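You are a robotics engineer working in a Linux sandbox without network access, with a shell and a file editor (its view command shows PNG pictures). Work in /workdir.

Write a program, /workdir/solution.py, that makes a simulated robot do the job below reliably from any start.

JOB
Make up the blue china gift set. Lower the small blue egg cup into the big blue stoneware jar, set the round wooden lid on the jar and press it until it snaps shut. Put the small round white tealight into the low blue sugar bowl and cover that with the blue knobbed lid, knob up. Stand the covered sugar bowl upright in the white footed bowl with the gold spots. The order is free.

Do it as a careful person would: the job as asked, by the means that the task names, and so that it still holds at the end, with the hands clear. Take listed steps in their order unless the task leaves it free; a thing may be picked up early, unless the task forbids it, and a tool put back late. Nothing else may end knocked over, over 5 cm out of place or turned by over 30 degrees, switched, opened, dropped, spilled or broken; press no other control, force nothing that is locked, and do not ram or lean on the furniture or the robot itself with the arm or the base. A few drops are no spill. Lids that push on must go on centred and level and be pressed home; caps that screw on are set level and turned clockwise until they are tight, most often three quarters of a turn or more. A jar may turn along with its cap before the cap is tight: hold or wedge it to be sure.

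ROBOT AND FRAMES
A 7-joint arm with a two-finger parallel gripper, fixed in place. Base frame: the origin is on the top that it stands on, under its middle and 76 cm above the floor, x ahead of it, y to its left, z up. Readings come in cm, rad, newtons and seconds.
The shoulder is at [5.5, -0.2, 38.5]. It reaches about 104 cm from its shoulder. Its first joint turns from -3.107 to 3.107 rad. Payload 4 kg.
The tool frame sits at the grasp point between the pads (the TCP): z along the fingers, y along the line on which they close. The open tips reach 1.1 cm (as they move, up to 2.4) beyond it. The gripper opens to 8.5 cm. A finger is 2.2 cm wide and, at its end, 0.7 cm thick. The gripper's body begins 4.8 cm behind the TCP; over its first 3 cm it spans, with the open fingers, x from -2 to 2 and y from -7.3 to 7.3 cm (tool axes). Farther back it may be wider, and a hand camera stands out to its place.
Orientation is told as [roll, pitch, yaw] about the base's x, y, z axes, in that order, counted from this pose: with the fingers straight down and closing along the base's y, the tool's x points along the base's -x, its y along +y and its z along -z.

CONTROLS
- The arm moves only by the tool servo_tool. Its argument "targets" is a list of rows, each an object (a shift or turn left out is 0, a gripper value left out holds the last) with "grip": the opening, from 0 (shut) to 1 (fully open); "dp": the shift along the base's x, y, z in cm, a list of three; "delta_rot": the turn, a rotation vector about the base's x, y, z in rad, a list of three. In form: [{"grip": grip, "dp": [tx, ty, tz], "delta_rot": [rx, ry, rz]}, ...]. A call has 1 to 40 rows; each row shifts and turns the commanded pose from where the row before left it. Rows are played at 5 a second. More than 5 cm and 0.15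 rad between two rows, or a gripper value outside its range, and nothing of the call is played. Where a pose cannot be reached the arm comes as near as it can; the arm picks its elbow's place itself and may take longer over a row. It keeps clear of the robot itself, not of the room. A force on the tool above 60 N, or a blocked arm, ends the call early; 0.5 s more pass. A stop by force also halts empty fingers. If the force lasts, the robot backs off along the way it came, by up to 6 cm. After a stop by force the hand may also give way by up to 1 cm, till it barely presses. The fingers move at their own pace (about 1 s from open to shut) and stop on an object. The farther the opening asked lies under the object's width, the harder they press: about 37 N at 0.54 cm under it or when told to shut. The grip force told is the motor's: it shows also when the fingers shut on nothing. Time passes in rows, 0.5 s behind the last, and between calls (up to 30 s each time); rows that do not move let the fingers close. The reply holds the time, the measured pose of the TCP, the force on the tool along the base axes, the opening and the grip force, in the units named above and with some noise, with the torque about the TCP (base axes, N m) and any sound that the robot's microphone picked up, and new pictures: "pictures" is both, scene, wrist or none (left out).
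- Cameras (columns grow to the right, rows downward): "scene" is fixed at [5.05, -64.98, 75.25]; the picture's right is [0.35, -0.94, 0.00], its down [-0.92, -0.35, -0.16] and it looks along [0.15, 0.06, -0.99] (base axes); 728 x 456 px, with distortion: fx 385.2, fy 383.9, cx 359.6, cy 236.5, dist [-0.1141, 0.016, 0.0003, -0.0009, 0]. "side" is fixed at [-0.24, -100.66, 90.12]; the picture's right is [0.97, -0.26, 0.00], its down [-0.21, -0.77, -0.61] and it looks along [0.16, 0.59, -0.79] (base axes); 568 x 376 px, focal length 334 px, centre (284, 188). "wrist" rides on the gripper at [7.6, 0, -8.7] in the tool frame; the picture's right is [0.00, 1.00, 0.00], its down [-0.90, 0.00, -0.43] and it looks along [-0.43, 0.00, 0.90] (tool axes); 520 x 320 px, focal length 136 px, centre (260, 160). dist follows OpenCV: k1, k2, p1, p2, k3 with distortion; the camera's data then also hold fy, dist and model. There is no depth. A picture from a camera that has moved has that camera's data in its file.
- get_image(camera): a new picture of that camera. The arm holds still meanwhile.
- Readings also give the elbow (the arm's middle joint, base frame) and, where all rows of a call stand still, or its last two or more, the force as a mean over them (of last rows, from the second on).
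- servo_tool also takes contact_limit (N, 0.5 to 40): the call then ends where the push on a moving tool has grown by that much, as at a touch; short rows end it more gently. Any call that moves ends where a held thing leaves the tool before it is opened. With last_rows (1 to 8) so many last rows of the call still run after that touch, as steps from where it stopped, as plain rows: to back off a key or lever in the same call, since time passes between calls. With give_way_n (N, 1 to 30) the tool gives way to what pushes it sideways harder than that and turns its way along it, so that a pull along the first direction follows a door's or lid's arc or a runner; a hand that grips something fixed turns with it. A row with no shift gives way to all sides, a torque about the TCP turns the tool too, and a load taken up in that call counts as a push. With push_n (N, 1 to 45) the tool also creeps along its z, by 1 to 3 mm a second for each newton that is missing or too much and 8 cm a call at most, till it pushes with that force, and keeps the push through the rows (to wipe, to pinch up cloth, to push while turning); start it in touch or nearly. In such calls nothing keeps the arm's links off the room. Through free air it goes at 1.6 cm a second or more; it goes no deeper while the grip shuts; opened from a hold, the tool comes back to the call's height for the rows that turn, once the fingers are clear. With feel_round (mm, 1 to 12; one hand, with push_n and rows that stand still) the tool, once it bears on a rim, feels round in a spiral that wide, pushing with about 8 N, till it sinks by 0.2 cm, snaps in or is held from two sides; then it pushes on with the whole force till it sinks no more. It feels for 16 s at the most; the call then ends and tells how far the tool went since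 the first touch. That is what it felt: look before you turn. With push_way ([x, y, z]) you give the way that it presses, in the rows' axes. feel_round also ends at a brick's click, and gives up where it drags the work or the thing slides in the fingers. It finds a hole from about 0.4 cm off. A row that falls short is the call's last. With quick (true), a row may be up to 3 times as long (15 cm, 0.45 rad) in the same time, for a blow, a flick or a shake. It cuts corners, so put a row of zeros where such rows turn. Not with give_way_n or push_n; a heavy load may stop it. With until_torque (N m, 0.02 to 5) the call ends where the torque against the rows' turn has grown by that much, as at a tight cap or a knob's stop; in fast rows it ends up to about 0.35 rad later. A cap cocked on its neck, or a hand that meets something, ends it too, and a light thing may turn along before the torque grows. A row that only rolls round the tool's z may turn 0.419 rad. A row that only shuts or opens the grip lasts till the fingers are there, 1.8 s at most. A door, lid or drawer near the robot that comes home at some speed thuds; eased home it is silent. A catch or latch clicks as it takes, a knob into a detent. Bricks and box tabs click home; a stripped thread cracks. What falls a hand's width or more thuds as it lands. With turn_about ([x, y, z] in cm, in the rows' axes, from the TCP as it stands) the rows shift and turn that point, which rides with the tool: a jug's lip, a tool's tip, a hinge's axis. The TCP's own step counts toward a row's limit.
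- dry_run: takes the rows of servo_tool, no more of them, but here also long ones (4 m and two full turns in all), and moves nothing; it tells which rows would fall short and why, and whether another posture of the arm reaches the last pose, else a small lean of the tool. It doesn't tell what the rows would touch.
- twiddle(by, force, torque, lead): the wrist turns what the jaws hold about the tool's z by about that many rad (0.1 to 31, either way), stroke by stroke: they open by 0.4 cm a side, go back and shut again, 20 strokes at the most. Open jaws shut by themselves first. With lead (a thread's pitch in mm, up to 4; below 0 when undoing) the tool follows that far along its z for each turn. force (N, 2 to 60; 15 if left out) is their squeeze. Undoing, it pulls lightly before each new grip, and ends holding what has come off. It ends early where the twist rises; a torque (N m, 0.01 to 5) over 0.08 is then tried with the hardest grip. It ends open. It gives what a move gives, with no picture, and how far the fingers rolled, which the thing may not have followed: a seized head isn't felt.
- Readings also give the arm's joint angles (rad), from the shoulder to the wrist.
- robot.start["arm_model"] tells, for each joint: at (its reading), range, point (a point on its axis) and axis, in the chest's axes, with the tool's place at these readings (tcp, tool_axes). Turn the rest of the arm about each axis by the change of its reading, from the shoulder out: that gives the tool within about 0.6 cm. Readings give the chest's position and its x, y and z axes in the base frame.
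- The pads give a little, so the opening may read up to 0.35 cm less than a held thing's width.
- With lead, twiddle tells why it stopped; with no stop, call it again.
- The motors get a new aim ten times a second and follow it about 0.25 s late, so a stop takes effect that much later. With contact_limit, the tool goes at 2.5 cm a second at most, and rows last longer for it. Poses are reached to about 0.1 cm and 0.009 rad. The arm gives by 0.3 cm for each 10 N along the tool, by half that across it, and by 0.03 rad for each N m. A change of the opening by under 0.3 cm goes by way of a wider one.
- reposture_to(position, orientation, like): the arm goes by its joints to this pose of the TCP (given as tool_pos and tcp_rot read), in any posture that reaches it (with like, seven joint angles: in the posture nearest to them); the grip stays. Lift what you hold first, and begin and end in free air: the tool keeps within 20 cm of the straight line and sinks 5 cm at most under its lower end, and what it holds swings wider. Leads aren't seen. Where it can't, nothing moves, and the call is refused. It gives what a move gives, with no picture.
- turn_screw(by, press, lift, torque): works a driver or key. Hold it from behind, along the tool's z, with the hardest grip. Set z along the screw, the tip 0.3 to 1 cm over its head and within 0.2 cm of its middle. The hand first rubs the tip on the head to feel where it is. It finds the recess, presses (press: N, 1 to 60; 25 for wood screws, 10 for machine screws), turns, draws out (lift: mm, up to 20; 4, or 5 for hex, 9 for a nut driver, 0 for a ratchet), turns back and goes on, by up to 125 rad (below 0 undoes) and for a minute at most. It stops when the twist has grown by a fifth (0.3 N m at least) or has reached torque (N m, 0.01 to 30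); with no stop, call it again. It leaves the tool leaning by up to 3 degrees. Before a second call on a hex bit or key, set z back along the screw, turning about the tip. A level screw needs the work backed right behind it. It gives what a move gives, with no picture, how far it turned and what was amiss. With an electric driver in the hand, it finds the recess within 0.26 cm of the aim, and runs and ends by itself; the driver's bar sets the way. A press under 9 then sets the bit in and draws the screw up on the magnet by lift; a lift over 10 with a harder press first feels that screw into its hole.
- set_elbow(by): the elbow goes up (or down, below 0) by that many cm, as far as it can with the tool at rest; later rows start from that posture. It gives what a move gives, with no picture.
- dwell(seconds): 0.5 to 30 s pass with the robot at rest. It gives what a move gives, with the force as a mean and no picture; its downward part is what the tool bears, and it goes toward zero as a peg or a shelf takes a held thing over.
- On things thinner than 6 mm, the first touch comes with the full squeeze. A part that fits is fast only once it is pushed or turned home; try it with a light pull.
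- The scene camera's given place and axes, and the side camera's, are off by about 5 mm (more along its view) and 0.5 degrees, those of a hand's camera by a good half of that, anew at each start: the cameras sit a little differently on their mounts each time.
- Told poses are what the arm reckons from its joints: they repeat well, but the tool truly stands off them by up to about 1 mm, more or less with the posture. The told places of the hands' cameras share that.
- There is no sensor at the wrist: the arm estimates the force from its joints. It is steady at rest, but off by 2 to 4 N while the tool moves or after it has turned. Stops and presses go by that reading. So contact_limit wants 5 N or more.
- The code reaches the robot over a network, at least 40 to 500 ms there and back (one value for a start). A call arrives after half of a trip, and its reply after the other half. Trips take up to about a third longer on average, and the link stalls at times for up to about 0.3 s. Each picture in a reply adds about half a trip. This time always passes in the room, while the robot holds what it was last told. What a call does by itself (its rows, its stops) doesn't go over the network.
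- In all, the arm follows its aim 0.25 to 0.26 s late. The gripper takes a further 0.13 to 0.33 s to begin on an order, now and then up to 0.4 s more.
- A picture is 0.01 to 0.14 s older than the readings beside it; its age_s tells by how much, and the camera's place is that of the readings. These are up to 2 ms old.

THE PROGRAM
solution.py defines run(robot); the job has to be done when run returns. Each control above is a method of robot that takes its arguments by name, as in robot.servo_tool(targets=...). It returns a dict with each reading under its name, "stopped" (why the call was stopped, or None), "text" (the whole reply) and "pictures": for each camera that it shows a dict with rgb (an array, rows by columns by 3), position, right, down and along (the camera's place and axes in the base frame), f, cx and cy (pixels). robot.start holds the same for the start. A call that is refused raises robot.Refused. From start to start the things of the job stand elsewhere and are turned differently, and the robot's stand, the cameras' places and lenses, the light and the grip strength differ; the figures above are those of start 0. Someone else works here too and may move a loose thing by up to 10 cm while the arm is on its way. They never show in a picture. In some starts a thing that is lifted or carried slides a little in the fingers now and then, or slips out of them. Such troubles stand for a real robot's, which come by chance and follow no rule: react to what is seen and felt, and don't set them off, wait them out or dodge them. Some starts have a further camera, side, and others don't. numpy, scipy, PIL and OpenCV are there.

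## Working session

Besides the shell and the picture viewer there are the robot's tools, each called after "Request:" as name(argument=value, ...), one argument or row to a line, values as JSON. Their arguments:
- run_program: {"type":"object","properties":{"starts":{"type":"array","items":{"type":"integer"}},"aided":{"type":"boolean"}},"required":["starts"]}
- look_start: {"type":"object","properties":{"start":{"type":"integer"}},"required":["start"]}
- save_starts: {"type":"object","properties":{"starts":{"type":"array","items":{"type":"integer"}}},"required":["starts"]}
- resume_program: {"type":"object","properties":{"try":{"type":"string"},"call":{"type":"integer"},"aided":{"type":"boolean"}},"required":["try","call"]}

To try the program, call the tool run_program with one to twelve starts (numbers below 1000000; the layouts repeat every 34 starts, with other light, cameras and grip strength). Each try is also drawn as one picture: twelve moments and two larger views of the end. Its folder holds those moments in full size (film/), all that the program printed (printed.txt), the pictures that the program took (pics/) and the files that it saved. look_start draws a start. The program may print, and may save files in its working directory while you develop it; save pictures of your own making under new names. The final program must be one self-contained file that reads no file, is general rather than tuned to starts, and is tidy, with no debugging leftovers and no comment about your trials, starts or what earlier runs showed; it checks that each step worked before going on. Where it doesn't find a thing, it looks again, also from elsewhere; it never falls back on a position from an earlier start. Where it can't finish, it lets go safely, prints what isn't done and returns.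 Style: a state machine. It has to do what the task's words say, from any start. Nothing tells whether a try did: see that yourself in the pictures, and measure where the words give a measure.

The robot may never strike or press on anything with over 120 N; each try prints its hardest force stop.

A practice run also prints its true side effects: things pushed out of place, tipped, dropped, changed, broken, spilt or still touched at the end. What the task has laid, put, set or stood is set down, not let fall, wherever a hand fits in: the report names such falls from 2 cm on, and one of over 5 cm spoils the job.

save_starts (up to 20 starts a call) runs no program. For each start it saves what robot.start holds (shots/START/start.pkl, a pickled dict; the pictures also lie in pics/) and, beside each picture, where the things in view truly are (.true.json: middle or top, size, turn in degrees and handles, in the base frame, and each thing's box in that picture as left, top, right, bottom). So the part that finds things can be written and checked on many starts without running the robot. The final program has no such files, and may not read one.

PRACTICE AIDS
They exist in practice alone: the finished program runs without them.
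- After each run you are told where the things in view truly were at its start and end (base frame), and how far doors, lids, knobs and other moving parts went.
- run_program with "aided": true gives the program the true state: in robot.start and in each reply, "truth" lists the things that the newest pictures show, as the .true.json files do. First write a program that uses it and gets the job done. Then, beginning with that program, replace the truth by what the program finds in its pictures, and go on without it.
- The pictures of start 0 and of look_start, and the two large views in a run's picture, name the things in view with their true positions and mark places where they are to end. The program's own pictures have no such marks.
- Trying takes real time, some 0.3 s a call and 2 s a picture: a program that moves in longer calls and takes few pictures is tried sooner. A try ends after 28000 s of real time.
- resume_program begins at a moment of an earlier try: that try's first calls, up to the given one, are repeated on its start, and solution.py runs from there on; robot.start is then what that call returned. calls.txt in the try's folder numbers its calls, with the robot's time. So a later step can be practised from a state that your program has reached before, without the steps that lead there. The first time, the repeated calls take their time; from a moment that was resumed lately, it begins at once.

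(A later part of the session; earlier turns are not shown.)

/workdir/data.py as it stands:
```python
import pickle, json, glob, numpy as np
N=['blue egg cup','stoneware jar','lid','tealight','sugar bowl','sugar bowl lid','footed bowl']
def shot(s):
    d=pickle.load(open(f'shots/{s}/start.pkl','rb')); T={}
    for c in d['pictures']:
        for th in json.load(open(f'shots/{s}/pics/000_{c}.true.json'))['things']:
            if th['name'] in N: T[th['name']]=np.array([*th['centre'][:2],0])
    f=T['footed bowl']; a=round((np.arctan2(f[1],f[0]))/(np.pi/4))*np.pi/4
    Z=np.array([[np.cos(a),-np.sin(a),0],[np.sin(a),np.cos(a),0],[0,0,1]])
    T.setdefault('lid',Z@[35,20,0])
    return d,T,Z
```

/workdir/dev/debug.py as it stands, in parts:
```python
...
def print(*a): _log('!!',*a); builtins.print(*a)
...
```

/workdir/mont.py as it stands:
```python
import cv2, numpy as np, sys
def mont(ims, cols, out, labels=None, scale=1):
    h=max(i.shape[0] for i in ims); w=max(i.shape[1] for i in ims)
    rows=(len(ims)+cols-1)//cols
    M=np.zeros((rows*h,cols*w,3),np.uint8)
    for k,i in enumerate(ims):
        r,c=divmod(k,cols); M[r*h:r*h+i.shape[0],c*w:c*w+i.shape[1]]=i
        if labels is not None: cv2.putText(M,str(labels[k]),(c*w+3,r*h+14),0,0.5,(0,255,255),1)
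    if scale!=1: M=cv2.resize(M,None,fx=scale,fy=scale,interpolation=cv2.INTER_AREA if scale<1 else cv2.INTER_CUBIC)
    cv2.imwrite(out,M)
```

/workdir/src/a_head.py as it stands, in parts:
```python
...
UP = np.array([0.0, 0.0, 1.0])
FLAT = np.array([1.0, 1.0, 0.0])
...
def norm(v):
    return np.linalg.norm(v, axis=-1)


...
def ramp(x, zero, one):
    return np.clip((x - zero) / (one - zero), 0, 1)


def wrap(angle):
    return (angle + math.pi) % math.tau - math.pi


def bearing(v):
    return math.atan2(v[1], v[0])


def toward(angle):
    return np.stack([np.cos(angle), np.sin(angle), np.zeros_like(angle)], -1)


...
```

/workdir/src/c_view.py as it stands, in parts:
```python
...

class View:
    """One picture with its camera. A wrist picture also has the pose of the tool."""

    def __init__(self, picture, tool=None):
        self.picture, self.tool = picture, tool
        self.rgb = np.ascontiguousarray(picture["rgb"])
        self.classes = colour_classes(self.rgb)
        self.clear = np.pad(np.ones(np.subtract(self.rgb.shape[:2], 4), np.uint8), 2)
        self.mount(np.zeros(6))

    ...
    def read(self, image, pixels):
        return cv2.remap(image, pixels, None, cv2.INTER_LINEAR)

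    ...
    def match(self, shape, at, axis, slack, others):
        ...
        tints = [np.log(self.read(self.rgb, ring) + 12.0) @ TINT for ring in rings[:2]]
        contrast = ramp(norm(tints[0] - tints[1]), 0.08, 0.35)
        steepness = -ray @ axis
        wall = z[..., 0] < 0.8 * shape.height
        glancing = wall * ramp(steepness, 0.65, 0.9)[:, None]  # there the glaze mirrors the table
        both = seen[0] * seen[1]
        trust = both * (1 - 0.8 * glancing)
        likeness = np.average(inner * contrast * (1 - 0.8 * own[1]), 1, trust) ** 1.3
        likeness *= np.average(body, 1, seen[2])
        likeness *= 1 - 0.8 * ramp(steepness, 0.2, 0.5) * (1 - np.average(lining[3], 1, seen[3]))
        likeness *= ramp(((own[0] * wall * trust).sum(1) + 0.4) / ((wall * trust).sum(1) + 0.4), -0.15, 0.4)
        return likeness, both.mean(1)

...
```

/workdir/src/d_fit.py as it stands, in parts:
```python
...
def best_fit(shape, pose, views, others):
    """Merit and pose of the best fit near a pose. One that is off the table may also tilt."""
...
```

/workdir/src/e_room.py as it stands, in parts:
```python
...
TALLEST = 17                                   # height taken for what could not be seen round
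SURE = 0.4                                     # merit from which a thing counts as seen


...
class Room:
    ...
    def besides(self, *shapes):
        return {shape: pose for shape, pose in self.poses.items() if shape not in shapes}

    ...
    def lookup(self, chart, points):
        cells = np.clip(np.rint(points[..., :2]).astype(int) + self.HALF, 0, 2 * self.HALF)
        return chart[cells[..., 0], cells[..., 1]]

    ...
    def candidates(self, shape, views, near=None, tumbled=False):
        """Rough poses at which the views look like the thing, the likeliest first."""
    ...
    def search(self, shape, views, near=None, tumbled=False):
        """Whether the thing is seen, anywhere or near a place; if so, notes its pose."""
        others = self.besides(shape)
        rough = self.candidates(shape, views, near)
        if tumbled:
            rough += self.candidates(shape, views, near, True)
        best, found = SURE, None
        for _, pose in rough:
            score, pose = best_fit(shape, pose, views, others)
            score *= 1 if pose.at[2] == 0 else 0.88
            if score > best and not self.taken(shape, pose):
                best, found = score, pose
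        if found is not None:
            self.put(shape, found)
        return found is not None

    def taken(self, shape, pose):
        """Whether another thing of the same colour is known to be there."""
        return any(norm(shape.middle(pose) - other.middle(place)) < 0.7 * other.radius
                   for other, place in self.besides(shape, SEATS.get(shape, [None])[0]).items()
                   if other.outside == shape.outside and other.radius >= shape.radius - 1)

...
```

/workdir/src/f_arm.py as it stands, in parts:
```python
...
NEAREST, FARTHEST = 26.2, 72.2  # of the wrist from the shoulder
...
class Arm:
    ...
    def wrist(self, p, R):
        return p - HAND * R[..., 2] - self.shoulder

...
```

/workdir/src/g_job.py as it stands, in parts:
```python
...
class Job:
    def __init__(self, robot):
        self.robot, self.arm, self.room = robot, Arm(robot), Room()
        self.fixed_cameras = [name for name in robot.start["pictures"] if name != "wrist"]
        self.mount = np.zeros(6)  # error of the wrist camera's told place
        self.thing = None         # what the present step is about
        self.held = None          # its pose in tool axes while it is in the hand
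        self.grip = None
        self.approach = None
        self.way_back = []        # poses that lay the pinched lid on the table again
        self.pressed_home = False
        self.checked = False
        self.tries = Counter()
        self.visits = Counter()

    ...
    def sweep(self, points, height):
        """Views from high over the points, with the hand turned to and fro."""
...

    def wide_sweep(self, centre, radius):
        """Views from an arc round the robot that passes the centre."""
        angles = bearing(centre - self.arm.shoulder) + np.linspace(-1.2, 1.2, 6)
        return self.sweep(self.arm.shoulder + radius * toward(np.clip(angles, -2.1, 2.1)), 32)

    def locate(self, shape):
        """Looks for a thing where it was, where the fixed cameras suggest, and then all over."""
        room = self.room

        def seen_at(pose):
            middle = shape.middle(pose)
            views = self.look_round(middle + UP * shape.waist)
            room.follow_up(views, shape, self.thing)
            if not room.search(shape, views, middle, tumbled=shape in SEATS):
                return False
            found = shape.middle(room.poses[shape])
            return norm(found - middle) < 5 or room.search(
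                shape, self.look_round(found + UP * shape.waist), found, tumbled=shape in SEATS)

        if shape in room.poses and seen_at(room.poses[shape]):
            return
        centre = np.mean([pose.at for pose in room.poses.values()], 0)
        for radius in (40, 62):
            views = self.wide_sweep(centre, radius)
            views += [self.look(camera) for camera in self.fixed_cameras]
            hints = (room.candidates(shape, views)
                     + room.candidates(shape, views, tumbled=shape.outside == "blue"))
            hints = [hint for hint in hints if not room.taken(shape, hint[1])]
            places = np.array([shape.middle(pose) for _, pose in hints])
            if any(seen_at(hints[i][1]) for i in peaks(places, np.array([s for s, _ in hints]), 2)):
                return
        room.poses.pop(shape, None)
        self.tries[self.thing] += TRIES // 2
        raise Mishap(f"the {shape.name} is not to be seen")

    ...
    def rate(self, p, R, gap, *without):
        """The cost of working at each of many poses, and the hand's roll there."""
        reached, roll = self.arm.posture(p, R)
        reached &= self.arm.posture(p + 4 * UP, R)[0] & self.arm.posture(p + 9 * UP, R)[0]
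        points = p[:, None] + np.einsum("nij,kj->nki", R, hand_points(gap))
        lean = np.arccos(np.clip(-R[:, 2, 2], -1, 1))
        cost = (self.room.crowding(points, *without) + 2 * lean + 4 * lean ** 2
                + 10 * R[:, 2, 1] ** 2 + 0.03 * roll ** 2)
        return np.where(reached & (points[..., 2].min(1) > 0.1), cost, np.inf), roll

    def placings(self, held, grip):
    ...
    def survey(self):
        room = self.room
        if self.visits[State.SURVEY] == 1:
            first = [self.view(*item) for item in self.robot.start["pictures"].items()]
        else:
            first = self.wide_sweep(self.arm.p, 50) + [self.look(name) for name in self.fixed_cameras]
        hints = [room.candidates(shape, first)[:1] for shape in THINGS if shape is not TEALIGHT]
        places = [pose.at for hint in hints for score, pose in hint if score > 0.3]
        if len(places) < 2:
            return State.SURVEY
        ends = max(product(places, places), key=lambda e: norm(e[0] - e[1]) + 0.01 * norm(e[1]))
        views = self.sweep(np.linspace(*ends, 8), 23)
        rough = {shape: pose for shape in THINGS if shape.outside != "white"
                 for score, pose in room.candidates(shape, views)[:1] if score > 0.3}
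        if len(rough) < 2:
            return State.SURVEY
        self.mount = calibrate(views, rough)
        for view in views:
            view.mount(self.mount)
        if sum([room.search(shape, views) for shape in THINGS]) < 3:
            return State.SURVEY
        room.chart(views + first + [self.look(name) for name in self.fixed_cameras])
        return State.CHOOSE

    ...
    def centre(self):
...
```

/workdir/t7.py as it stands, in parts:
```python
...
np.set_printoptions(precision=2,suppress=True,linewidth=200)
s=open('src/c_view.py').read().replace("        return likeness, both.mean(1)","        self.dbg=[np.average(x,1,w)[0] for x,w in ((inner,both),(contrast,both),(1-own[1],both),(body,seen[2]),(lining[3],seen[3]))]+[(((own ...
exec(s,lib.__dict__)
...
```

```bash
cd /workdir && sed -n 401,770p src/g_job.py; cat dev/debug.py; cat mk.sh; cat lib.py; cat show.py
```

```text
        for thing in order:
            if not self.done(thing) and self.tries[thing] < TRIES and all(map(self.done, first.get(thing, ()))):
                self.thing = thing
                self.tries[thing] += 1
                known = thing in room.poses and SEATS[thing][0] in room.poses
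                return self.begin() if known else State.FIND
        return State.FINISH

    def begin(self):
        if self.thing is not WOODEN_LID:
            return State.GRASP
        return State.CENTRE if self.room.at_seat(WOODEN_LID) else State.SLIDE

    def find(self):
        self.locate(SEATS[self.thing][0])
        self.locate(self.thing)
        return State.CHOOSE if self.done(self.thing) else self.begin()

    def grasp(self):
        arm, room, thing = self.arm, self.room, self.thing
        before = room.poses[thing]
        fallen = before.axis[2] < 0.7
        self.grip, p, R = self.plan_grasp(fallen)
        self.travel(p + 9 * UP, R, gap=self.grip.wide)
        views = [self.look()]
        if before.at[2] == 0:
            there = room.confirm(thing, views) or room.search(thing, views, before.at)
        else:
            there = not room.missing(thing, views)
        if not there:
            self.locate(thing)
        room.follow_up(views, thing)
        shift = thing.middle(room.poses[thing]) - thing.middle(before)
        if norm(shift) > 0.7 or room.poses[thing].axis @ before.axis < 0.98:
            return State.GRASP
        p = p + shift
        arm.move(p * FLAT + arm.p * UP, R)
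        if (arm.creep(p, R) or 0) > 0.3:
            raise Mishap(f"the fingers met something on the way to the {thing.name}")
        arm.grip(0)
        self.take_hold(room.poses[thing])
        self.fly([(arm.p + 0.8 * UP, R)])
        self.fly([(arm.p + 1.0 * UP, R)])
        if fallen:
            return State.STAND
        if thing not in LOWERED:
            self.measure_held([self.look()])
        return State.CARRY

    def hover(self, p, R):
        """From a pose that puts the thing down, back to where it hangs clear over its holder."""
        holder = SEATS[self.thing][0]
        back = -R[:, 2] if self.thing in LOWERED else UP
        rise = holder.column(self.room.poses[holder])[2] + 2 - (p + R @ self.held.at)[2]
        return p + back * rise / back[2], back

    def carry(self):
        room, holder = self.room, SEATS[self.thing][0]
        aim = room.seat(self.thing).at
        p, R = self.best(*self.placings(self.held, self.grip))
        over, _ = self.hover(p, R)
        if norm((over - self.arm.p) * FLAT) < 7:
            self.travel(over - 7 * unit(R[:, 0] * FLAT), R)
        else:
            path = self.low_course(over, R)
            left = norm(np.array([place - over for place, _ in path]) * FLAT)
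            self.fly(path[:max(np.argmax(left < 7), 1)])
        views = [self.look()]
        base = room.stack(holder)[0]
        if not (room.confirm(base, views) or room.search(base, views, aim)):
            self.locate(base)
        if holder is not base and room.in_view(holder, views) > 0.8 and room.missing(holder, views):
            self.locate(holder)
        if norm(room.seat(self.thing).at - aim) > 1:
            return State.CARRY
        self.travel(over, R)
        views = [self.look()]
        self.measure_held(views)
        if room.missing(base, views):
            self.locate(base)
            if norm(room.seat(self.thing).at - aim) > 1:
                return State.CARRY
            self.travel(over, R)
        return State.SET_DOWN

    def set_down(self):
        arm, thing = self.arm, self.thing
        places, axes, _, _ = self.placings(self.held, self.grip)
        k = np.einsum("nij,ij->n", axes, arm.R).argmax()
        p, R = places[k], axes[k]
        over, back = self.hover(p, R)
        arm.move(over * FLAT + arm.p * UP, R)
        for stop in over, p + 1.2 * back:
            short = arm.creep(stop, R) or 0
            self.keep_hold()
            if short > 0.8:
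                raise Mishap(f"the {thing.name} met something on the way down")
        if thing is TEALIGHT:
            arm.creep(p, R, 0.2, slack=0.5)
            self.drop_tealight(back)
        else:
            if arm.creep(p - 0.9 * back, R, 0.15, slack=1.2, limit=5) is None:
                self.keep_hold()
                raise Mishap(f"nothing bore the {thing.name} where it should")
            self.let_go(self.grip.loose)
        arm.move(over, R, step=0.7)
        return State.CHECK

    def drop_tealight(self, back):
        """The bowl's neck leaves the fingers little play: tries higher up if they can't let go."""
        arm = self.arm
        self.let_go(self.grip.loose)
        for rise in (2.0, 0.8):
            arm.grip(self.grip.width - 1)
            if arm.gap < self.grip.width - 0.6:
                break
            arm.move(arm.p + rise * back, step=0.5)
            arm.grip(self.grip.loose)
        self.room.put(TEALIGHT, self.room.seat(TEALIGHT))

    def stand(self):
        self.put_aside()
        self.locate(self.thing)
        return State.GRASP

    def put_aside(self):
        arm, room, thing = self.arm, self.room, self.thing
        spot = room.free_spot(thing.middle(room.poses[thing]), thing.bound + 3, *self.load())
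        p, R = self.best(*self.standings(self.held, self.grip, spot))
        self.travel(p + 2 * UP, R)
        arm.creep(p - UP, R, 0.3, slack=1.5)
        self.let_go(self.grip.loose)
        arm.move(arm.p + 5 * UP, step=0.7)

    def plan_pinch(self):
        """Where on the table's edge, and from which side, the arm can best take the wooden lid."""
        arm, room = self.arm, self.room
        lid = room.poses[WOODEN_LID].at * FLAT
        point, out = room.edge
        hand = math.copysign(1, (lid - arm.shoulder) @ np.cross(out, UP))
        along = hand * np.cross(out, UP)
        heights = room.heights(WOODEN_LID.radius + 0.5, WOODEN_LID)
        least, plan = np.inf, None
        for shift, slant in product(sorted(range(-32, 33, 4), key=abs), np.radians([20, 10, 30, 38])):
            inset = min(2.3, 2.9 * math.cos(slant) - 1.1 * math.sin(slant))
            spot = lid + shift * along + ((point - lid) @ out - inset) * out
            ahead = along * math.sin(slant) - out * math.cos(slant)
            poses = [side_pose(spot - 8 * ahead - UP, ahead, hand, 20, 5),
                     side_pose(spot - 3 * ahead + 2 * UP, ahead, hand, 15, 5)]
            points = np.array([p + hand_points(5) @ R.T for p, R in poses])
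            cost = (0.1 * abs(shift) + abs(slant - 0.35) + room.crowding(points, WOODEN_LID).sum()
                    + 10 * (room.lookup(heights, np.linspace(lid, spot, 20)) > 1).mean())
            if cost >= least:
                continue
            joints = np.array([bearing(arm.wrist(*poses[0])), 1.2, 0, 1.2, 1.2 * hand, 1.5, -1.4 * hand])
            for pose in poses:
                joints, margin = arm.chain.solve(*pose, joints)
                cost += 20 * max(0.08 - margin, 0) if margin >= 0 else np.inf
            if cost < least:
                least, plan = cost, Pinch(spot, ahead, hand, joints)
        if plan is None:
            raise Mishap("no place on the table's edge suits the wooden lid")
        return plan

    def look_at_lid(self):
        room = self.room
        at = room.poses[WOODEN_LID].at
        self.travel(*self.vantage(at + 20 * UP + 3 * room.edge[1], np.linspace(-2.4, 2.4, 13)), gap=4.2)
        views = [self.look()]
        room.follow_up(views)
        if not room.confirm(WOODEN_LID, views):
            self.locate(WOODEN_LID)
        room.fit_edge(at, views, 20)

    def slide(self):
        arm, room = self.arm, self.room
        self.look_at_lid()
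        lid = room.poses[WOODEN_LID]
        if lid.axis[2] < 0.8:
            raise Mishap("the wooden lid does not lie the right way up")
        self.approach = self.plan_pinch()
        way = (self.approach.spot - lid.at) * FLAT
        if norm(way) < 0.45:
            return State.PINCH
        p, R = self.upright_hand(WOODEN_LID.top(lid) - room.edge[1], way, 4.2, WOODEN_LID)
        self.travel(p + 3 * UP, R)
        if room.missing(WOODEN_LID, [self.look()]):
            return State.SLIDE
        short = arm.creep(p - 0.7 * UP, R, 0.2, slack=0.9, limit=5)
        if short is None or short > 1.3:
            raise Mishap("the fingertips did not come down on the wooden lid")
        arm.move(arm.p - 0.2 * UP)
        arm.move(arm.p + way + 0.3 * unit(way), step=0.7)
        arm.move(arm.p + 3 * UP, step=0.7)
        room.put(WOODEN_LID, Pose(self.approach.spot * FLAT, UP))
        return State.SLIDE

    def pinch(self):
        arm, room = self.arm, self.room
        _, ahead, hand, joints = self.approach
        lid = room.poses[WOODEN_LID].at
        point, out = room.edge
        room_left = (point - lid) @ out + 1.1 * norm(np.cross(ahead, out)) + 0.3
        depth = min(1.8, (5.1 - room_left / -(ahead @ out)) / 0.94)

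        def under(raised, pitch, gap=5.0):
            """The lower finger under the lid, whose near side it has raised by so many degrees."""
            tilt, down = math.radians(raised), math.radians(pitch)
            tip = (lid + ahead * (5.1 - 10.2 * math.cos(tilt) + depth * math.cos(down))
                   + UP * (10.2 * math.sin(tilt) - depth * math.sin(down)))
            return side_pose(tip, ahead, hand, pitch, gap)

        outside, R = side_pose(lid - 8 * ahead - UP, ahead, hand, 20, 5)
        arm.move(arm.within_reach(arm.p * FLAT + 26 * UP, arm.R), step=3.5, gap=5)
        arm.reposture(outside + 23 * UP, R, arm.chain.solve(outside + 23 * UP, R, joints)[0])
        arm.move(outside + 7 * UP, R, step=3)
        if room.missing(WOODEN_LID, [self.look()]):
            raise Mishap("the wooden lid is no longer at the table's edge")
        for pose in (outside, R), under(-2, 20):
            if (arm.creep(*pose, limit=8) or 0) > 0.4:
                raise Mishap("the fingers met something on the way under the wooden lid")
        lifting = [under(0, 20), under(8, 18), under(15, 15)]
        arm.follow(lifting, 0.5)
        arm.move(*under(15, 15, 2.7), step=0.3, gap=0)
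        arm.grip(0)
        self.way_back = lifting[::-1] + [under(-2, 20), (outside, R)]
        self.grip = Grip(0, 0, depth, 2.7, 5, 3.7)
        axis = arm.R[:, 1] * np.sign(arm.R[2, 1])
        middle = arm.p + (tip_reach(2.7) + LID_BEYOND_TIPS) * arm.R[:, 2]
        self.take_hold(Pose(middle - WOODEN_LID.waist * axis, axis))
        arm.move(*side_pose(lid - 2 * ahead + 8 * UP, ahead, hand, 13, 2.7), step=1)
        self.keep_hold()
        return State.LAY

    def plan_lay(self):
        """The direction from which the pinched lid is brought over the jar."""
        arm, hand = self.arm, self.approach.hand
        rim = JAR.top(self.room.poses[JAR])
        options = []
        for swing in np.radians(np.arange(-30, 61, 10)):
            ahead = turn(UP * hand * swing) @ self.approach.ahead
            poses = [side_pose(rim - 15 * ahead + 2 * UP, ahead, hand, 0, 2.7),
                     side_pose(rim - 9 * ahead, ahead, hand, 0, 3.7),
                     side_pose(rim - 6 * ahead, ahead, hand, 0, 3.7)]
            points = np.array([p + hand_points(3.7) @ R.T for p, R in poses])
            cost, joints = 0.3 * abs(swing) + self.room.crowding(points, WOODEN_LID, JAR).sum(), arm.joints
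            for pose in poses:
                joints, margin = arm.chain.solve(*pose, joints)
                cost += 10 * max(0.15 - margin, 0) if margin >= 0 else np.inf
            options.append((cost, ahead))
        cost, ahead = min(options, key=lambda option: option[0])
        if not np.isfinite(cost):
            raise Mishap("the jar is out of reach from the side")
        return ahead

    def lay(self):
        arm, room = self.arm, self.room
        ahead, aim = self.plan_lay(), room.poses[JAR].at

        def before_jar(distance, height):
            tip = JAR.top(room.poses[JAR]) - distance * ahead + height * UP
            return side_pose(tip, ahead, self.approach.hand, 0, 2.7)

        p, R = before_jar(15, 2)
        self.fly([(arm.p * FLAT + (p[2] + 1) * UP, arm.R), (p, R)])
        views = [self.look()]
        if room.missing(JAR, views) and not room.search(JAR, views, aim):
            raise Mishap("the jar is not where it was")
        if norm(room.poses[JAR].at - aim) > 1:
            return State.LAY
        self.fly([before_jar(6, 1.5)])
        views = [self.look()]
        if room.missing(JAR, views) and room.search(JAR, views, aim) and norm(room.poses[JAR].at - aim) > 1:
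            return State.LAY
        short = arm.creep(*before_jar(6, -0.7), 0.2, slack=1.0, limit=5)
        self.keep_hold()
        if short is None or short > 1.6:
            raise Mishap("the jar's rim did not bear the wooden lid")
        self.let_go(self.grip.loose)
        arm.move(arm.p - 3.5 * ahead, step=0.7)
        self.point_down()
        return State.CENTRE

    def centre(self):
        arm, room = self.arm, self.room
        views = self.look_round(room.seat(WOODEN_LID).at + 4 * UP)
        if not (room.confirm(WOODEN_LID, views) or room.search(WOODEN_LID, views, room.poses[JAR].at)):
            raise Mishap("the wooden lid is not on the jar")
        if not room.at_seat(WOODEN_LID):
            return State.SLIDE
        rim = JAR.top(room.poses[JAR])
        way = (rim - WOODEN_LID.middle(room.poses[WOODEN_LID])) * FLAT
        if norm(way) < 0.3:
            return State.PRESS
        touch = rim + 1.3 * UP - unit(way) * (math.sqrt(WOODEN_LID.radius ** 2 - 2.1 ** 2) + 1.1)
        p, R = self.upright_hand(touch, way, 4.2, WOODEN_LID, JAR)
        outside = p - way - 0.8 * unit(way)
        self.travel(outside + 4 * UP, R, gap=4.2)
        if (arm.creep(outside, R) or 0) > 0.3:
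            raise Mishap("the fingers met something beside the wooden lid")
        arm.creep(p + 0.1 * unit(way), R, 0.2, slack=0.3)
        arm.move(arm.p - unit(way), step=0.3)
        room.put(WOODEN_LID, Pose(rim - 0.4 * UP, UP))
        return State.CENTRE

    def press(self):
        arm = self.arm
        home = WOODEN_LID.top(self.room.seat(WOODEN_LID))
        p, R = self.upright_hand(home, arm.R[:, 0], 4.2, WOODEN_LID, JAR)
        self.travel(p + 3 * UP, R, gap=4.2)
        arm.move(p + 2 * UP, R)
        idle = arm.force[2]
        arm.creep(p - 0.3 * UP, R, 0.2, slack=1.2)
        while arm.force[2] - idle < 30 and arm.p[2] > p[2] - 0.6:
            arm.move(arm.p - 0.4 * UP, step=0.2)
        self.pressed_home = abs(arm.p[2] - p[2]) < 0.3
        arm.move(p + 3 * UP, R, step=0.7)
        if not self.pressed_home:
            raise Mishap("the wooden lid did not go home")
        return State.CHECK

    def check(self):
        """Looks over the holder and all that should be in it or on it."""
        room, thing = self.room, self.thing
        holder = SEATS[thing][0]
        views = self.look_round(holder.top(room.poses[holder]) + UP)
        room.follow_up(views, thing)
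        shapes = [thing] if thing in COVERS.values() else [holder, thing]
        if thing is SUGAR_BOWL and room.at_seat(TEALIGHT):
            shapes.append(TEALIGHT)
        for shape in shapes:
            if not (room.confirm(shape, views) or room.search(shape, views, room.poses[shape].at)):
                self.locate(shape)
        if thing is WOODEN_LID:
            _, above, tilt = room.misfit(thing)
            self.pressed_home = room.at_seat(thing) and above < 0.4 and tilt < math.radians(3.5)
        return State.CHOOSE

    def free_hand(self):
        """Sets down what is held, and gets the hand up and clear."""
        arm = self.arm
        if self.held is not None and self.visits[State.RECOVER] > 2:
            arm.creep(arm.p * FLAT)
            self.let_go(self.grip.loose)
        elif self.held is not None and self.thing is WOODEN_LID:
            (p, R), height = self.way_back[0], (arm.p[2] + 2) * UP
            self.fly([(arm.p * FLAT + height, arm.R), (p * FLAT + height, R), (p, R)])
            arm.creep(p - 1.2 * UP, R)
            self.let_go(self.grip.wide)
            arm.follow(self.way_back[1:], 0.5)
        elif self.held is not None:
            self.put_aside()
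        self.point_down()

    def recover(self):
        self.free_hand()
        if self.thing is None:
            return State.SURVEY if self.visits[State.SURVEY] < 4 else State.FINISH
        if self.visits[State.RECOVER] == 1 and self.thing in self.room.poses:
            self.locate(self.thing)
        return State.CHOOSE

    def finish(self):
        self.free_hand()
        self.arm.grip(FULL_GAP)
        return State.END


def run(robot):
    Job(robot).run()


# ======== development harness (not part of the final program)
import pickle, time, traceback, builtins
np.set_printoptions(precision=2, suppress=True, linewidth=200)
_TN={'blue egg cup':EGG_CUP,'stoneware jar':JAR,'lid':WOODEN_LID,'tealight':TEALIGHT,'sugar bowl':SUGAR_BOWL,'sugar bowl lid':KNOB_LID,'footed bowl':FOOTED_BOWL}
_LOG=[]; _PICS=[]; _T={}; _CALLS=[]
def _log(*a): _LOG.append(' '.join(str(x) for x in a))
def print(*a): _log('!!',*a); builtins.print(*a)
def _cmp(shape,pose):
    m=pose.at+pose.axis*(shape.height/2 if shape is not TEALIGHT else .85); t=_T.get(shape)
    return '%s %s tilt %.1f'%(shape.name,m,np.degrees(between(pose.axis,UP)))+(' | err %s true tilt %s'%(m-t['centre'],t['tilt']) if t else '')
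class _Spy:
    def __init__(s,r): s.r=r; s.Refused=r.Refused; s.start=r.start; s.note(r.start); _CALLS.append(('start',{},r.start))
    def note(s,rep):
        for t in rep.get('truth') or []:
            if t['name'] in _TN: _T[_TN[t['name']]]=t
    def __getattr__(s,n):
        def f(**k):
            rep=getattr(s.r,n)(**k); s.note(rep); _CALLS.append((n,k,rep))
            if n=='get_image': _log('   pic',len(_PICS),k['camera'])
            else:
                ex={a:b for a,b in rep.items() if a in('heard',) or 'reach' in a or 'short' in a}
                _log('     #%d'%(len(_CALLS)-1),n[:5],len(k.get('targets',[])),'L' if 'contact_limit' in k else '','t',rep['time_s'],rep['tool_pos'],'F',rep['ft_force'],'gap',rep['finger_gap'],(rep['stopped'] or '')[8:48],ex or '')
            return rep
        return f
def _wrap(cls,n,after=None,before=None):
    f=getattr(cls,n)
    def g(s,*a,**k):
        if before: before(s,*a,**k)
        r=f(s,*a,**k)
        if after: after(s,r,*a,**k)
        return r
    setattr(cls,n,g)
for _s in State:
    if _s is not State.END: _wrap(Job,_s.name.lower(),before=lambda j,_s=_s:_log('==',_s.name,j.thing and j.thing.name,'cpu %.0f'%time.process_time()))
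_wrap(Job,'locate',before=lambda j,sh:_log(' = locate',sh.name))
def _m(r,sh,v): return 'merit %.2f view %.2f '%(merit(sh,r.poses[sh],v,r.besides(sh)),r.in_view(sh,v))+_cmp(sh,r.poses[sh]) if sh in r.poses else sh.name
for _n in ('confirm','search'): _wrap(Room,_n,lambda r,res,sh,v,*a,_n=_n,**k:_log('  ',_n,res,_m(r,sh,v)))
_wrap(Room,'missing',lambda r,res,sh,v:(res or traceback.extract_stack()[-3].name!='follow_up') and _log('   missing',res,_m(r,sh,v)))
_wrap(Job,'view',lambda j,v,c,p:_PICS.append((str(len(_PICS)),c,p,j.arm.p,j.arm.R,list(_T.values()),j.arm.gap)))
_wrap(Job,'plan_grasp',lambda j,r,f:_log('   plan',r[1],'att',j.arm.attitude(r[1],r[2]),'fallen' if f else ''))
_wrap(Job,'plan_pinch',lambda j,r:_log('   pinch',r))
_wrap(Job,'check',lambda j,r:_log('   misfit',np.array(j.room.misfit(j.thing))*[1,1,57.3]))
def run(robot):
    job=Job(_Spy(robot))
    try: job.run()
    except Exception: print(traceback.format_exc()[-900:])
    finally:
        _log('mount',job.mount)
        open('log.txt','w').write('\n'.join(_LOG)+'\n'); pickle.dump(_PICS,open('log.pkl','wb')); pickle.dump(job.mount,open('mount.pkl','wb')); pickle.dump(_CALLS,open('calls.pkl','wb'))
#!/bin/sh
# mk.sh [debug]: builds solution.py from src/
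cd /workdir; cat src/[a-g]_*.py > solution.py; for x in "$@"; do cat dev/$x.py >> solution.py; done; python -c "import solution"
import glob,pickle,time
for f in sorted(glob.glob('/workdir/src/[a-e]_*.py')): exec(compile(open(f).read(),f,'exec'))
from mont import mont
TN={'blue egg cup':EGG_CUP,'stoneware jar':JAR,'lid':WOODEN_LID,'tealight':TEALIGHT,'sugar bowl':SUGAR_BOWL,'sugar bowl lid':KNOB_LID,'footed bowl':FOOTED_BOWL}
def rot_of(rpy): return Rotation.from_euler('xyz', rpy).as_matrix() @ TOOL_DOWN
def mkview(cam,pic,p,R,gap):
    v=View(pic,(p,R) if cam=='wrist' else None)
    if cam=='wrist':
        for h in hand_hulls(gap): v.cover(p+h@R.T)
    return v
def load(d):
    out=[];T={}
    for tag,cam,pic,p,R,tr,gap in pickle.load(open(d+'/log.pkl','rb')):
        T=dict(T)
        for t in tr or []:
            if t['name'] in TN: T[TN[t['name']]]=Pose(np.array([*t['centre'][:2],t['foot_top_z'][0]]),UP)
        v=mkview(cam,pic,p,R,gap); v.tag,v.T,v.cam=tag,T,cam; out.append(v)
    return out
def zoom(v,sh,pose,n=300,others={},found=True):
    c=sh.middle(pose); a=unit(c-v.eye); D=norm(c-v.eye); half=sh.bound*1.12
    r=unit(np.cross(a,UP+1e-3)); d=np.cross(a,r); s=(np.arange(n)+.5-n/2)*2*half/n
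    im=cv2.remap(np.ascontiguousarray(v.rgb[:,:,::-1]),v.project(c+s[None,:,None]*r+s[:,None,None]*d),None,cv2.INTER_CUBIC)
    def dot(P,col):
        q=P-v.eye; uv=np.stack([q@r,q@d],-1)/(q@a)[:,None]*D*n/2/half+n/2-.5
        for x,y in np.rint(uv).astype(int):
            if 0<=x<n-1 and 0<=y<n-1: im[y:y+2,x:x+2]=col
    if found:
        P,N,m=v.contours(sh,pose,0.3,others); dot(P+N*(m/(N*N).sum(1))[:,None],(0,0,255))
    dot(sh.outline(pose,v.eye)[0],(0,255,0))
    return im
import sys,pickle,glob
from mont import *
d=sys.argv[1] if len(sys.argv)>1 and sys.argv[1]!='-' else sorted(glob.glob('runs/*'))[-1]
L=pickle.load(open(d+'/log.pkl','rb'))
idx=[int(i) for i in sys.argv[2:]] or range(len(L))
mont([cv2.resize(L[i][2]['rgb'][:,:,::-1],(520,330)) for i in idx],3,'v/a.png',[f'{i} {L[i][0]}' for i in idx])
```

```bash
cd /workdir && python show.py runs/013_start0 14 15 16 20 26 27 28 29 30
```

```text
(no output)
```

View /workdir/v/a.png

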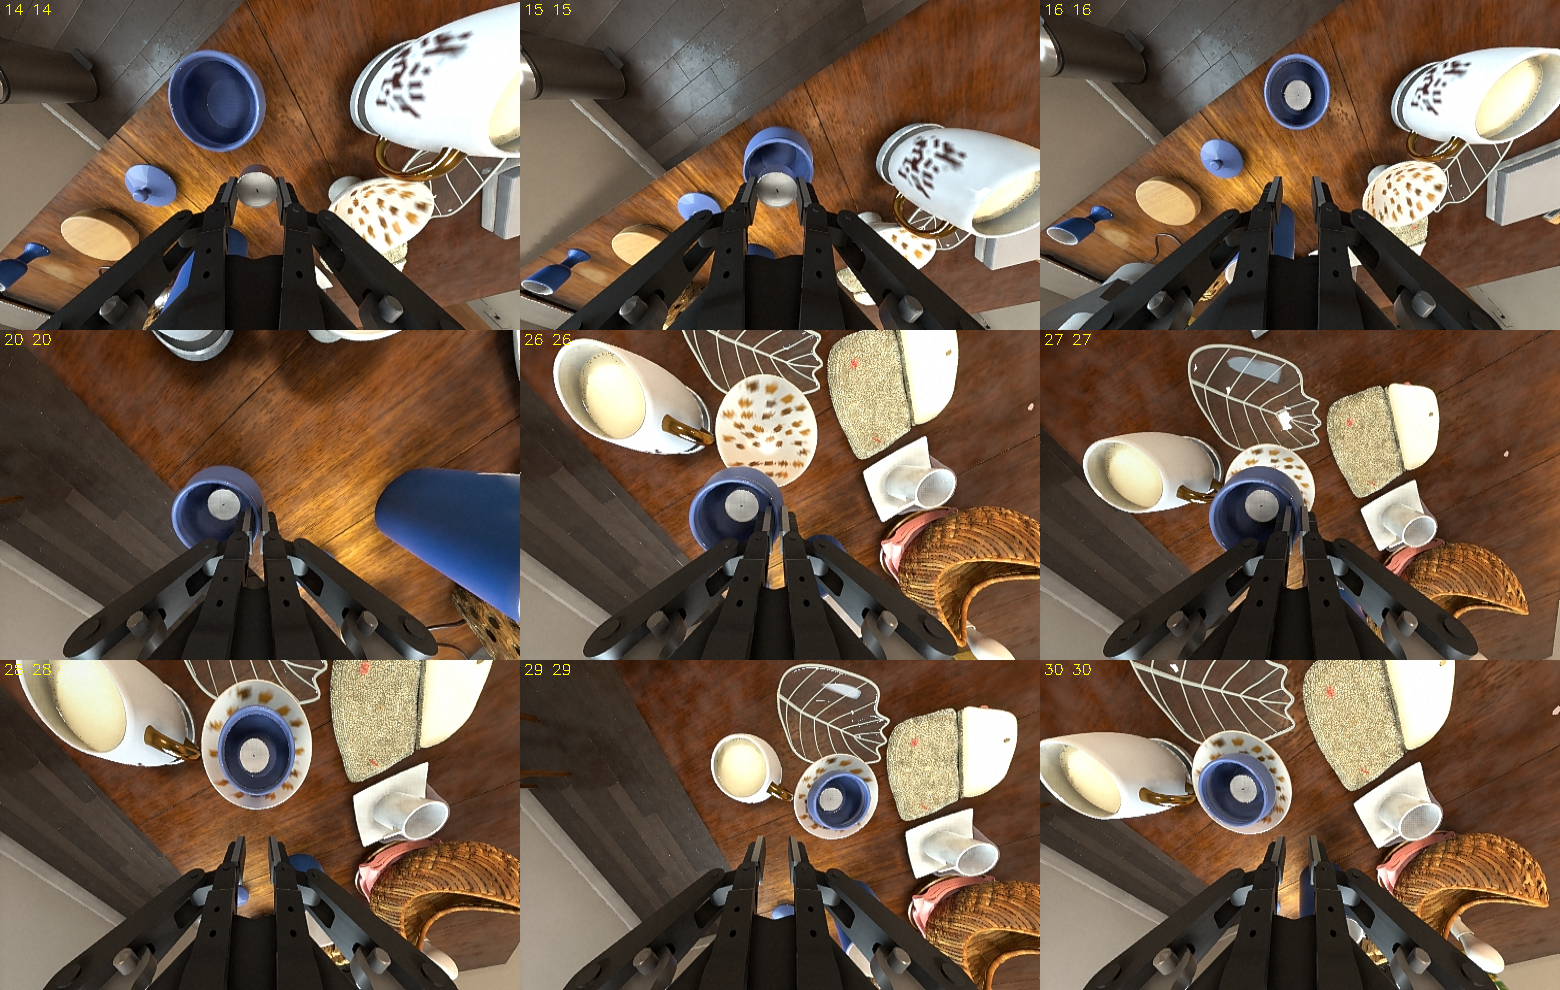

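```bash
cd /workdir && cat > ed.py <<'EOF'
import sys
def rep(f,a,b):
    f='/workdir/'+(f if '/' in f else 'src/'+f); s=open(f).read()
    assert s.count(a)==1,(f,s.count(a),a[:80]); open(f,'w').write(s.replace(a,b))
EOF
python - <<'EOF'
from ed import rep
rep('c_view.py','''        likeness *= np.average(body, 1, seen[2])
        likeness *= 1 - 0.8 * ramp(steepness, 0.2, 0.5) * (1 - np.average(lining[3], 1, seen[3]))
        likeness *= ramp(((own[0] * wall * trust).sum(1) + 0.4) / ((wall * trust).sum(1) + 0.4), -0.15, 0.4)
''','''        likeness *= hopeful_mean(body, seen[2])
        likeness *= 1 - 0.8 * ramp(steepness, 0.2, 0.5) * (1 - hopeful_mean(lining[3], seen[3]))
        likeness *= ramp(hopeful_mean(own[0], wall * trust), -0.15, 0.4)
''')
rep('c_view.py','''class View:
''','''def hopeful_mean(shares, weights):
    """Weighted means of rows of shares; near 1 where there is nothing to go by."""
    return ((shares * weights).sum(1) + 0.4) / (weights.sum(1) + 0.4)


class View:
''')
rep('e_room.py','''        others = self.besides(shape)
        rough = self.candidates(shape, views, near)
        if tumbled:
            rough += self.candidates(shape, views, near, True)
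        best, found = SURE, None
        for _, pose in rough:
            score, pose = best_fit(shape, pose, views, others)
            score *= 1 if pose.at[2] == 0 else 0.88
            if score > best and not self.taken(shape, pose):
                best, found = score, pose
''','''        best, found = SURE, None
        for any_way_up in (False, True)[:1 + tumbled]:
            for _, pose in self.candidates(shape, views, near, any_way_up):
                score, pose = best_fit(shape, pose, views, self.besides(shape))
                score *= 1 if pose.at[2] == 0 else 0.88
                if score > best and not self.taken(shape, pose):
                    best, found = score, pose
            if best > CERTAIN:
                break
''')
rep('e_room.py','''SURE = 0.4                                     # merit from which a thing counts as seen
''','''SURE, CERTAIN = 0.4, 0.65                      # merits from which a thing counts as seen, and as seen well
''')
rep('g_job.py','''                + 10 * R[:, 2, 1] ** 2 + 0.03 * roll ** 2)
''','''                + 10 * R[:, 2, 1] ** 2 + 0.03 * roll ** 2
                + ramp(norm(self.arm.wrist(p + 9 * UP, R)), FARTHEST - 2, FARTHEST))
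''')
rep('g_job.py','''    def wide_sweep(self, centre, radius):
        """Views from an arc round the robot that passes the centre."""
        angles = bearing(centre - self.arm.shoulder) + np.linspace(-1.2, 1.2, 6)
        return self.sweep(self.arm.shoulder + radius * toward(np.clip(angles, -2.1, 2.1)), 32)
''','''    def wide_sweep(self, radius):
        """Views from an arc round the robot, on the side where the work is."""
        return self.sweep(self.arm.shoulder + radius * toward(self.front + np.linspace(-0.9, 0.8, 6)), 32)

    def worth_a_look(self, shape, pose):
        out = (pose.at - self.arm.shoulder) * FLAT
        return (norm(out) < 95 and abs(wrap(bearing(out) - self.front)) < 1.15
                and self.room.lookup(self.room.table, pose.at) and not self.room.taken(shape, pose))
''')
rep('g_job.py','''        centre = np.mean([pose.at for pose in room.poses.values()], 0)
        for radius in (40, 62):
            views = self.wide_sweep(centre, radius)
''','''        for radius in (40, 62):
            views = self.wide_sweep(radius)
''')
rep('g_job.py','''if not room.taken(shape, hint[1])]''','''if self.worth_a_look(shape, hint[1])]''')
rep('g_job.py','''self.wide_sweep(self.arm.p, 50)''','''self.wide_sweep(50)''')
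rep('g_job.py','''        self.mount = np.zeros(6)  #''','''        self.front = bearing(self.arm.p - self.arm.shoulder)  # the hand starts over the work
        self.mount = np.zeros(6)  #''')
rep('g_job.py','''        self.checked = False
''','')
EOF
./mk.sh debug; python - <<'EOF'
from data import *
import numpy as np
for s in range(34):
    st,T,Z=shot(s)
    p=np.array(st['tool_pos']); sh=np.array([6,0,0])
    f=np.arctan2(*(p-sh)[1::-1])
    b=[np.arctan2(v[1]-sh[1],v[0]-sh[0])-f for v in T.values()]
    print(s,p,'%.2f'%f,'%.2f %.2f'%(min(b),max(b)))
EOF
```

```text
0 [ 23.38 -43.51  36.79] -1.19 -0.43 0.50
1 [ 47.6  -27.21  33.47] -0.58 0.61 2.41
2 [45.42 -7.19 44.17] -0.18 -0.63 0.70
3 [33.76 38.45 36.11] 0.95 -0.98 0.39
4 [46.01 -0.   39.64] -0.00 0.03 1.47
5 [32.12 32.92 42.66] 0.90 -0.95 0.22
6 [ 44.76 -10.33  40.6 ] -0.26 0.26 1.50
7 [53.68 -8.57 40.13] -0.18 0.21 1.28
8 [49.53 19.91 43.21] 0.43 -0.46 0.71
9 [44.99 29.19 39.6 ] 0.64 -0.61 0.85
10 [ 52.82 -12.73  34.29] -0.27 0.30 1.14
11 [-20.31 -41.25  35.73] -2.14 0.52 1.38
12 [ 40.15 -22.43  42.31] -0.58 0.60 2.32
13 [ 45.14 -11.16  42.81] -0.28 0.31 1.26
14 [52.44 -0.43 38.83] -0.01 -0.80 0.31
15 [45.22 10.57 43.51] 0.26 -0.23 0.70
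16 [33.83 31.26 37.34] 0.84 -0.81 0.10
17 [42.17 -1.01 38.84] -0.03 0.01 1.25
18 [36.91 36.01 39.86] 0.86 -0.92 0.03
19 [36.99 27.33 35.9 ] 0.72 -0.69 0.63
20 [ 40.17 -22.48  41.21] -0.58 0.61 1.57
21 [53.58  9.31 33.85] 0.19 -1.10 0.11
22 [51.26 18.07 43.45] 0.38 -0.49 0.73
23 [ 17.76 -42.44  34.03] -1.30 0.49 1.62
24 [45.96  2.2  41.66] 0.05 -0.03 1.47
25 [ 40.93 -21.    43.19] -0.54 0.57 1.36
26 [48.84 -4.46 39.16] -0.10 0.13 1.24
27 [ 19.16 -41.82  42.59] -1.27 -0.35 0.56
28 [45.67  5.49 39.44] 0.14 -0.24 1.47
29 [47.07 18.93 36.68] 0.43 -0.40 0.44
30 [54.09  5.09 34.63] 0.11 -0.99 -0.03
31 [43.78 32.23 36.46] 0.71 -0.68 0.55
32 [45.8   0.61 35.18] 0.02 -0.05 1.51
33 [ 13.57 -42.86  33.67] -1.40 0.58 1.47
```

Request:
run_program(
  starts=[0],
  aided=true,
)

```text
start 0: the program ran to its end; ended at 964 s after 425 calls; force stops 0; side effects: none; picture: runs/014_start0/film.png
truly, at the start (base frame, cm): blue egg cup middle [25.5, -16.1, 3.1], turned -85.0 degrees; stoneware jar middle [4.2, -50.0, 6.1], turned -62.0 degrees; tealight middle [7.7, -61.5, 0.9], turned -102.0 degrees; sugar bowl middle [23.6, -68.4, 3.3], turned -66.0 degrees; sugar bowl lid middle [21.6, -50.6, 1.8], turned 166.0 degrees; footed bowl middle [2.3, -76.2, 3.4], turned 90.0 degrees; lid middle [20.0, -35.0, 1.4], turned 90.0 degrees; driftwood lamp middle [1.1, -30.6, 4.3], turned -2.0 degrees
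truly, at the end (base frame, cm): blue egg cup middle [13.5, -47.7, 3.5], turned 65.0 degrees; stoneware jar middle [11.8, -47.5, 6.1], turned -60.0 degrees; tealight middle [2.6, -76.3, 4.7], turned -91.0 degrees; sugar bowl middle [2.3, -76.2, 6.3], turned -64.0 degrees; sugar bowl lid middle [21.6, -50.6, 1.8], turned 166.0 degrees; footed bowl middle [2.3, -76.2, 3.4], turned 90.0 degrees; lid middle [11.8, -47.5, 12.6], turned 89.0 degrees; driftwood lamp middle [1.1, -30.6, 4.3], turned -2.0 degrees; towel tassel middle [-10.1, -34.7, 2.2]; woven basket middle [-16.9, -42.8, 8.7], turned 90.0 degrees; fringed towel middle [-16.1, -42.5, 2.0], its own corners [[-22.0, -48.6, 2.3], [-22.2, -36.4, 1.6], [-22.9, -36.4, 3.7], [-22.5, -48.6, 3.3]], 26% lying open
truly, parts that move: lamp switch slides from 0 (shut) to 7 (open) mm: 0 at the start, 0 to 0 on the way, 0 at the end; purse flap turns from 0 (shut) to 165 (open) degrees: 165 at the start, 165 to 165 on the way, 165 at the end; right long flap turns from 0 (shut) to 150 (open) degrees: 104 at the start, 104 to 104 on the way, 104 at the end; parcel scale tare button slides from 0 (shut) to 2 (open) mm: -0 at the start, -0 to -0 on the way, -0 at the end
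carry: the place is out of reach
check: the footed bowl is not to be seen
find: the footed bowl is not to be seen
grasp: the tealight is out of reach
recover: the tealight is not to be seen
find: the sugar bowl is not to be seen
Not done: the tealight is not in the sugar bowl; the sugar bowl does not stand upright in the footed bowl; the knobbed lid does not sit on the sugar bowl.
```

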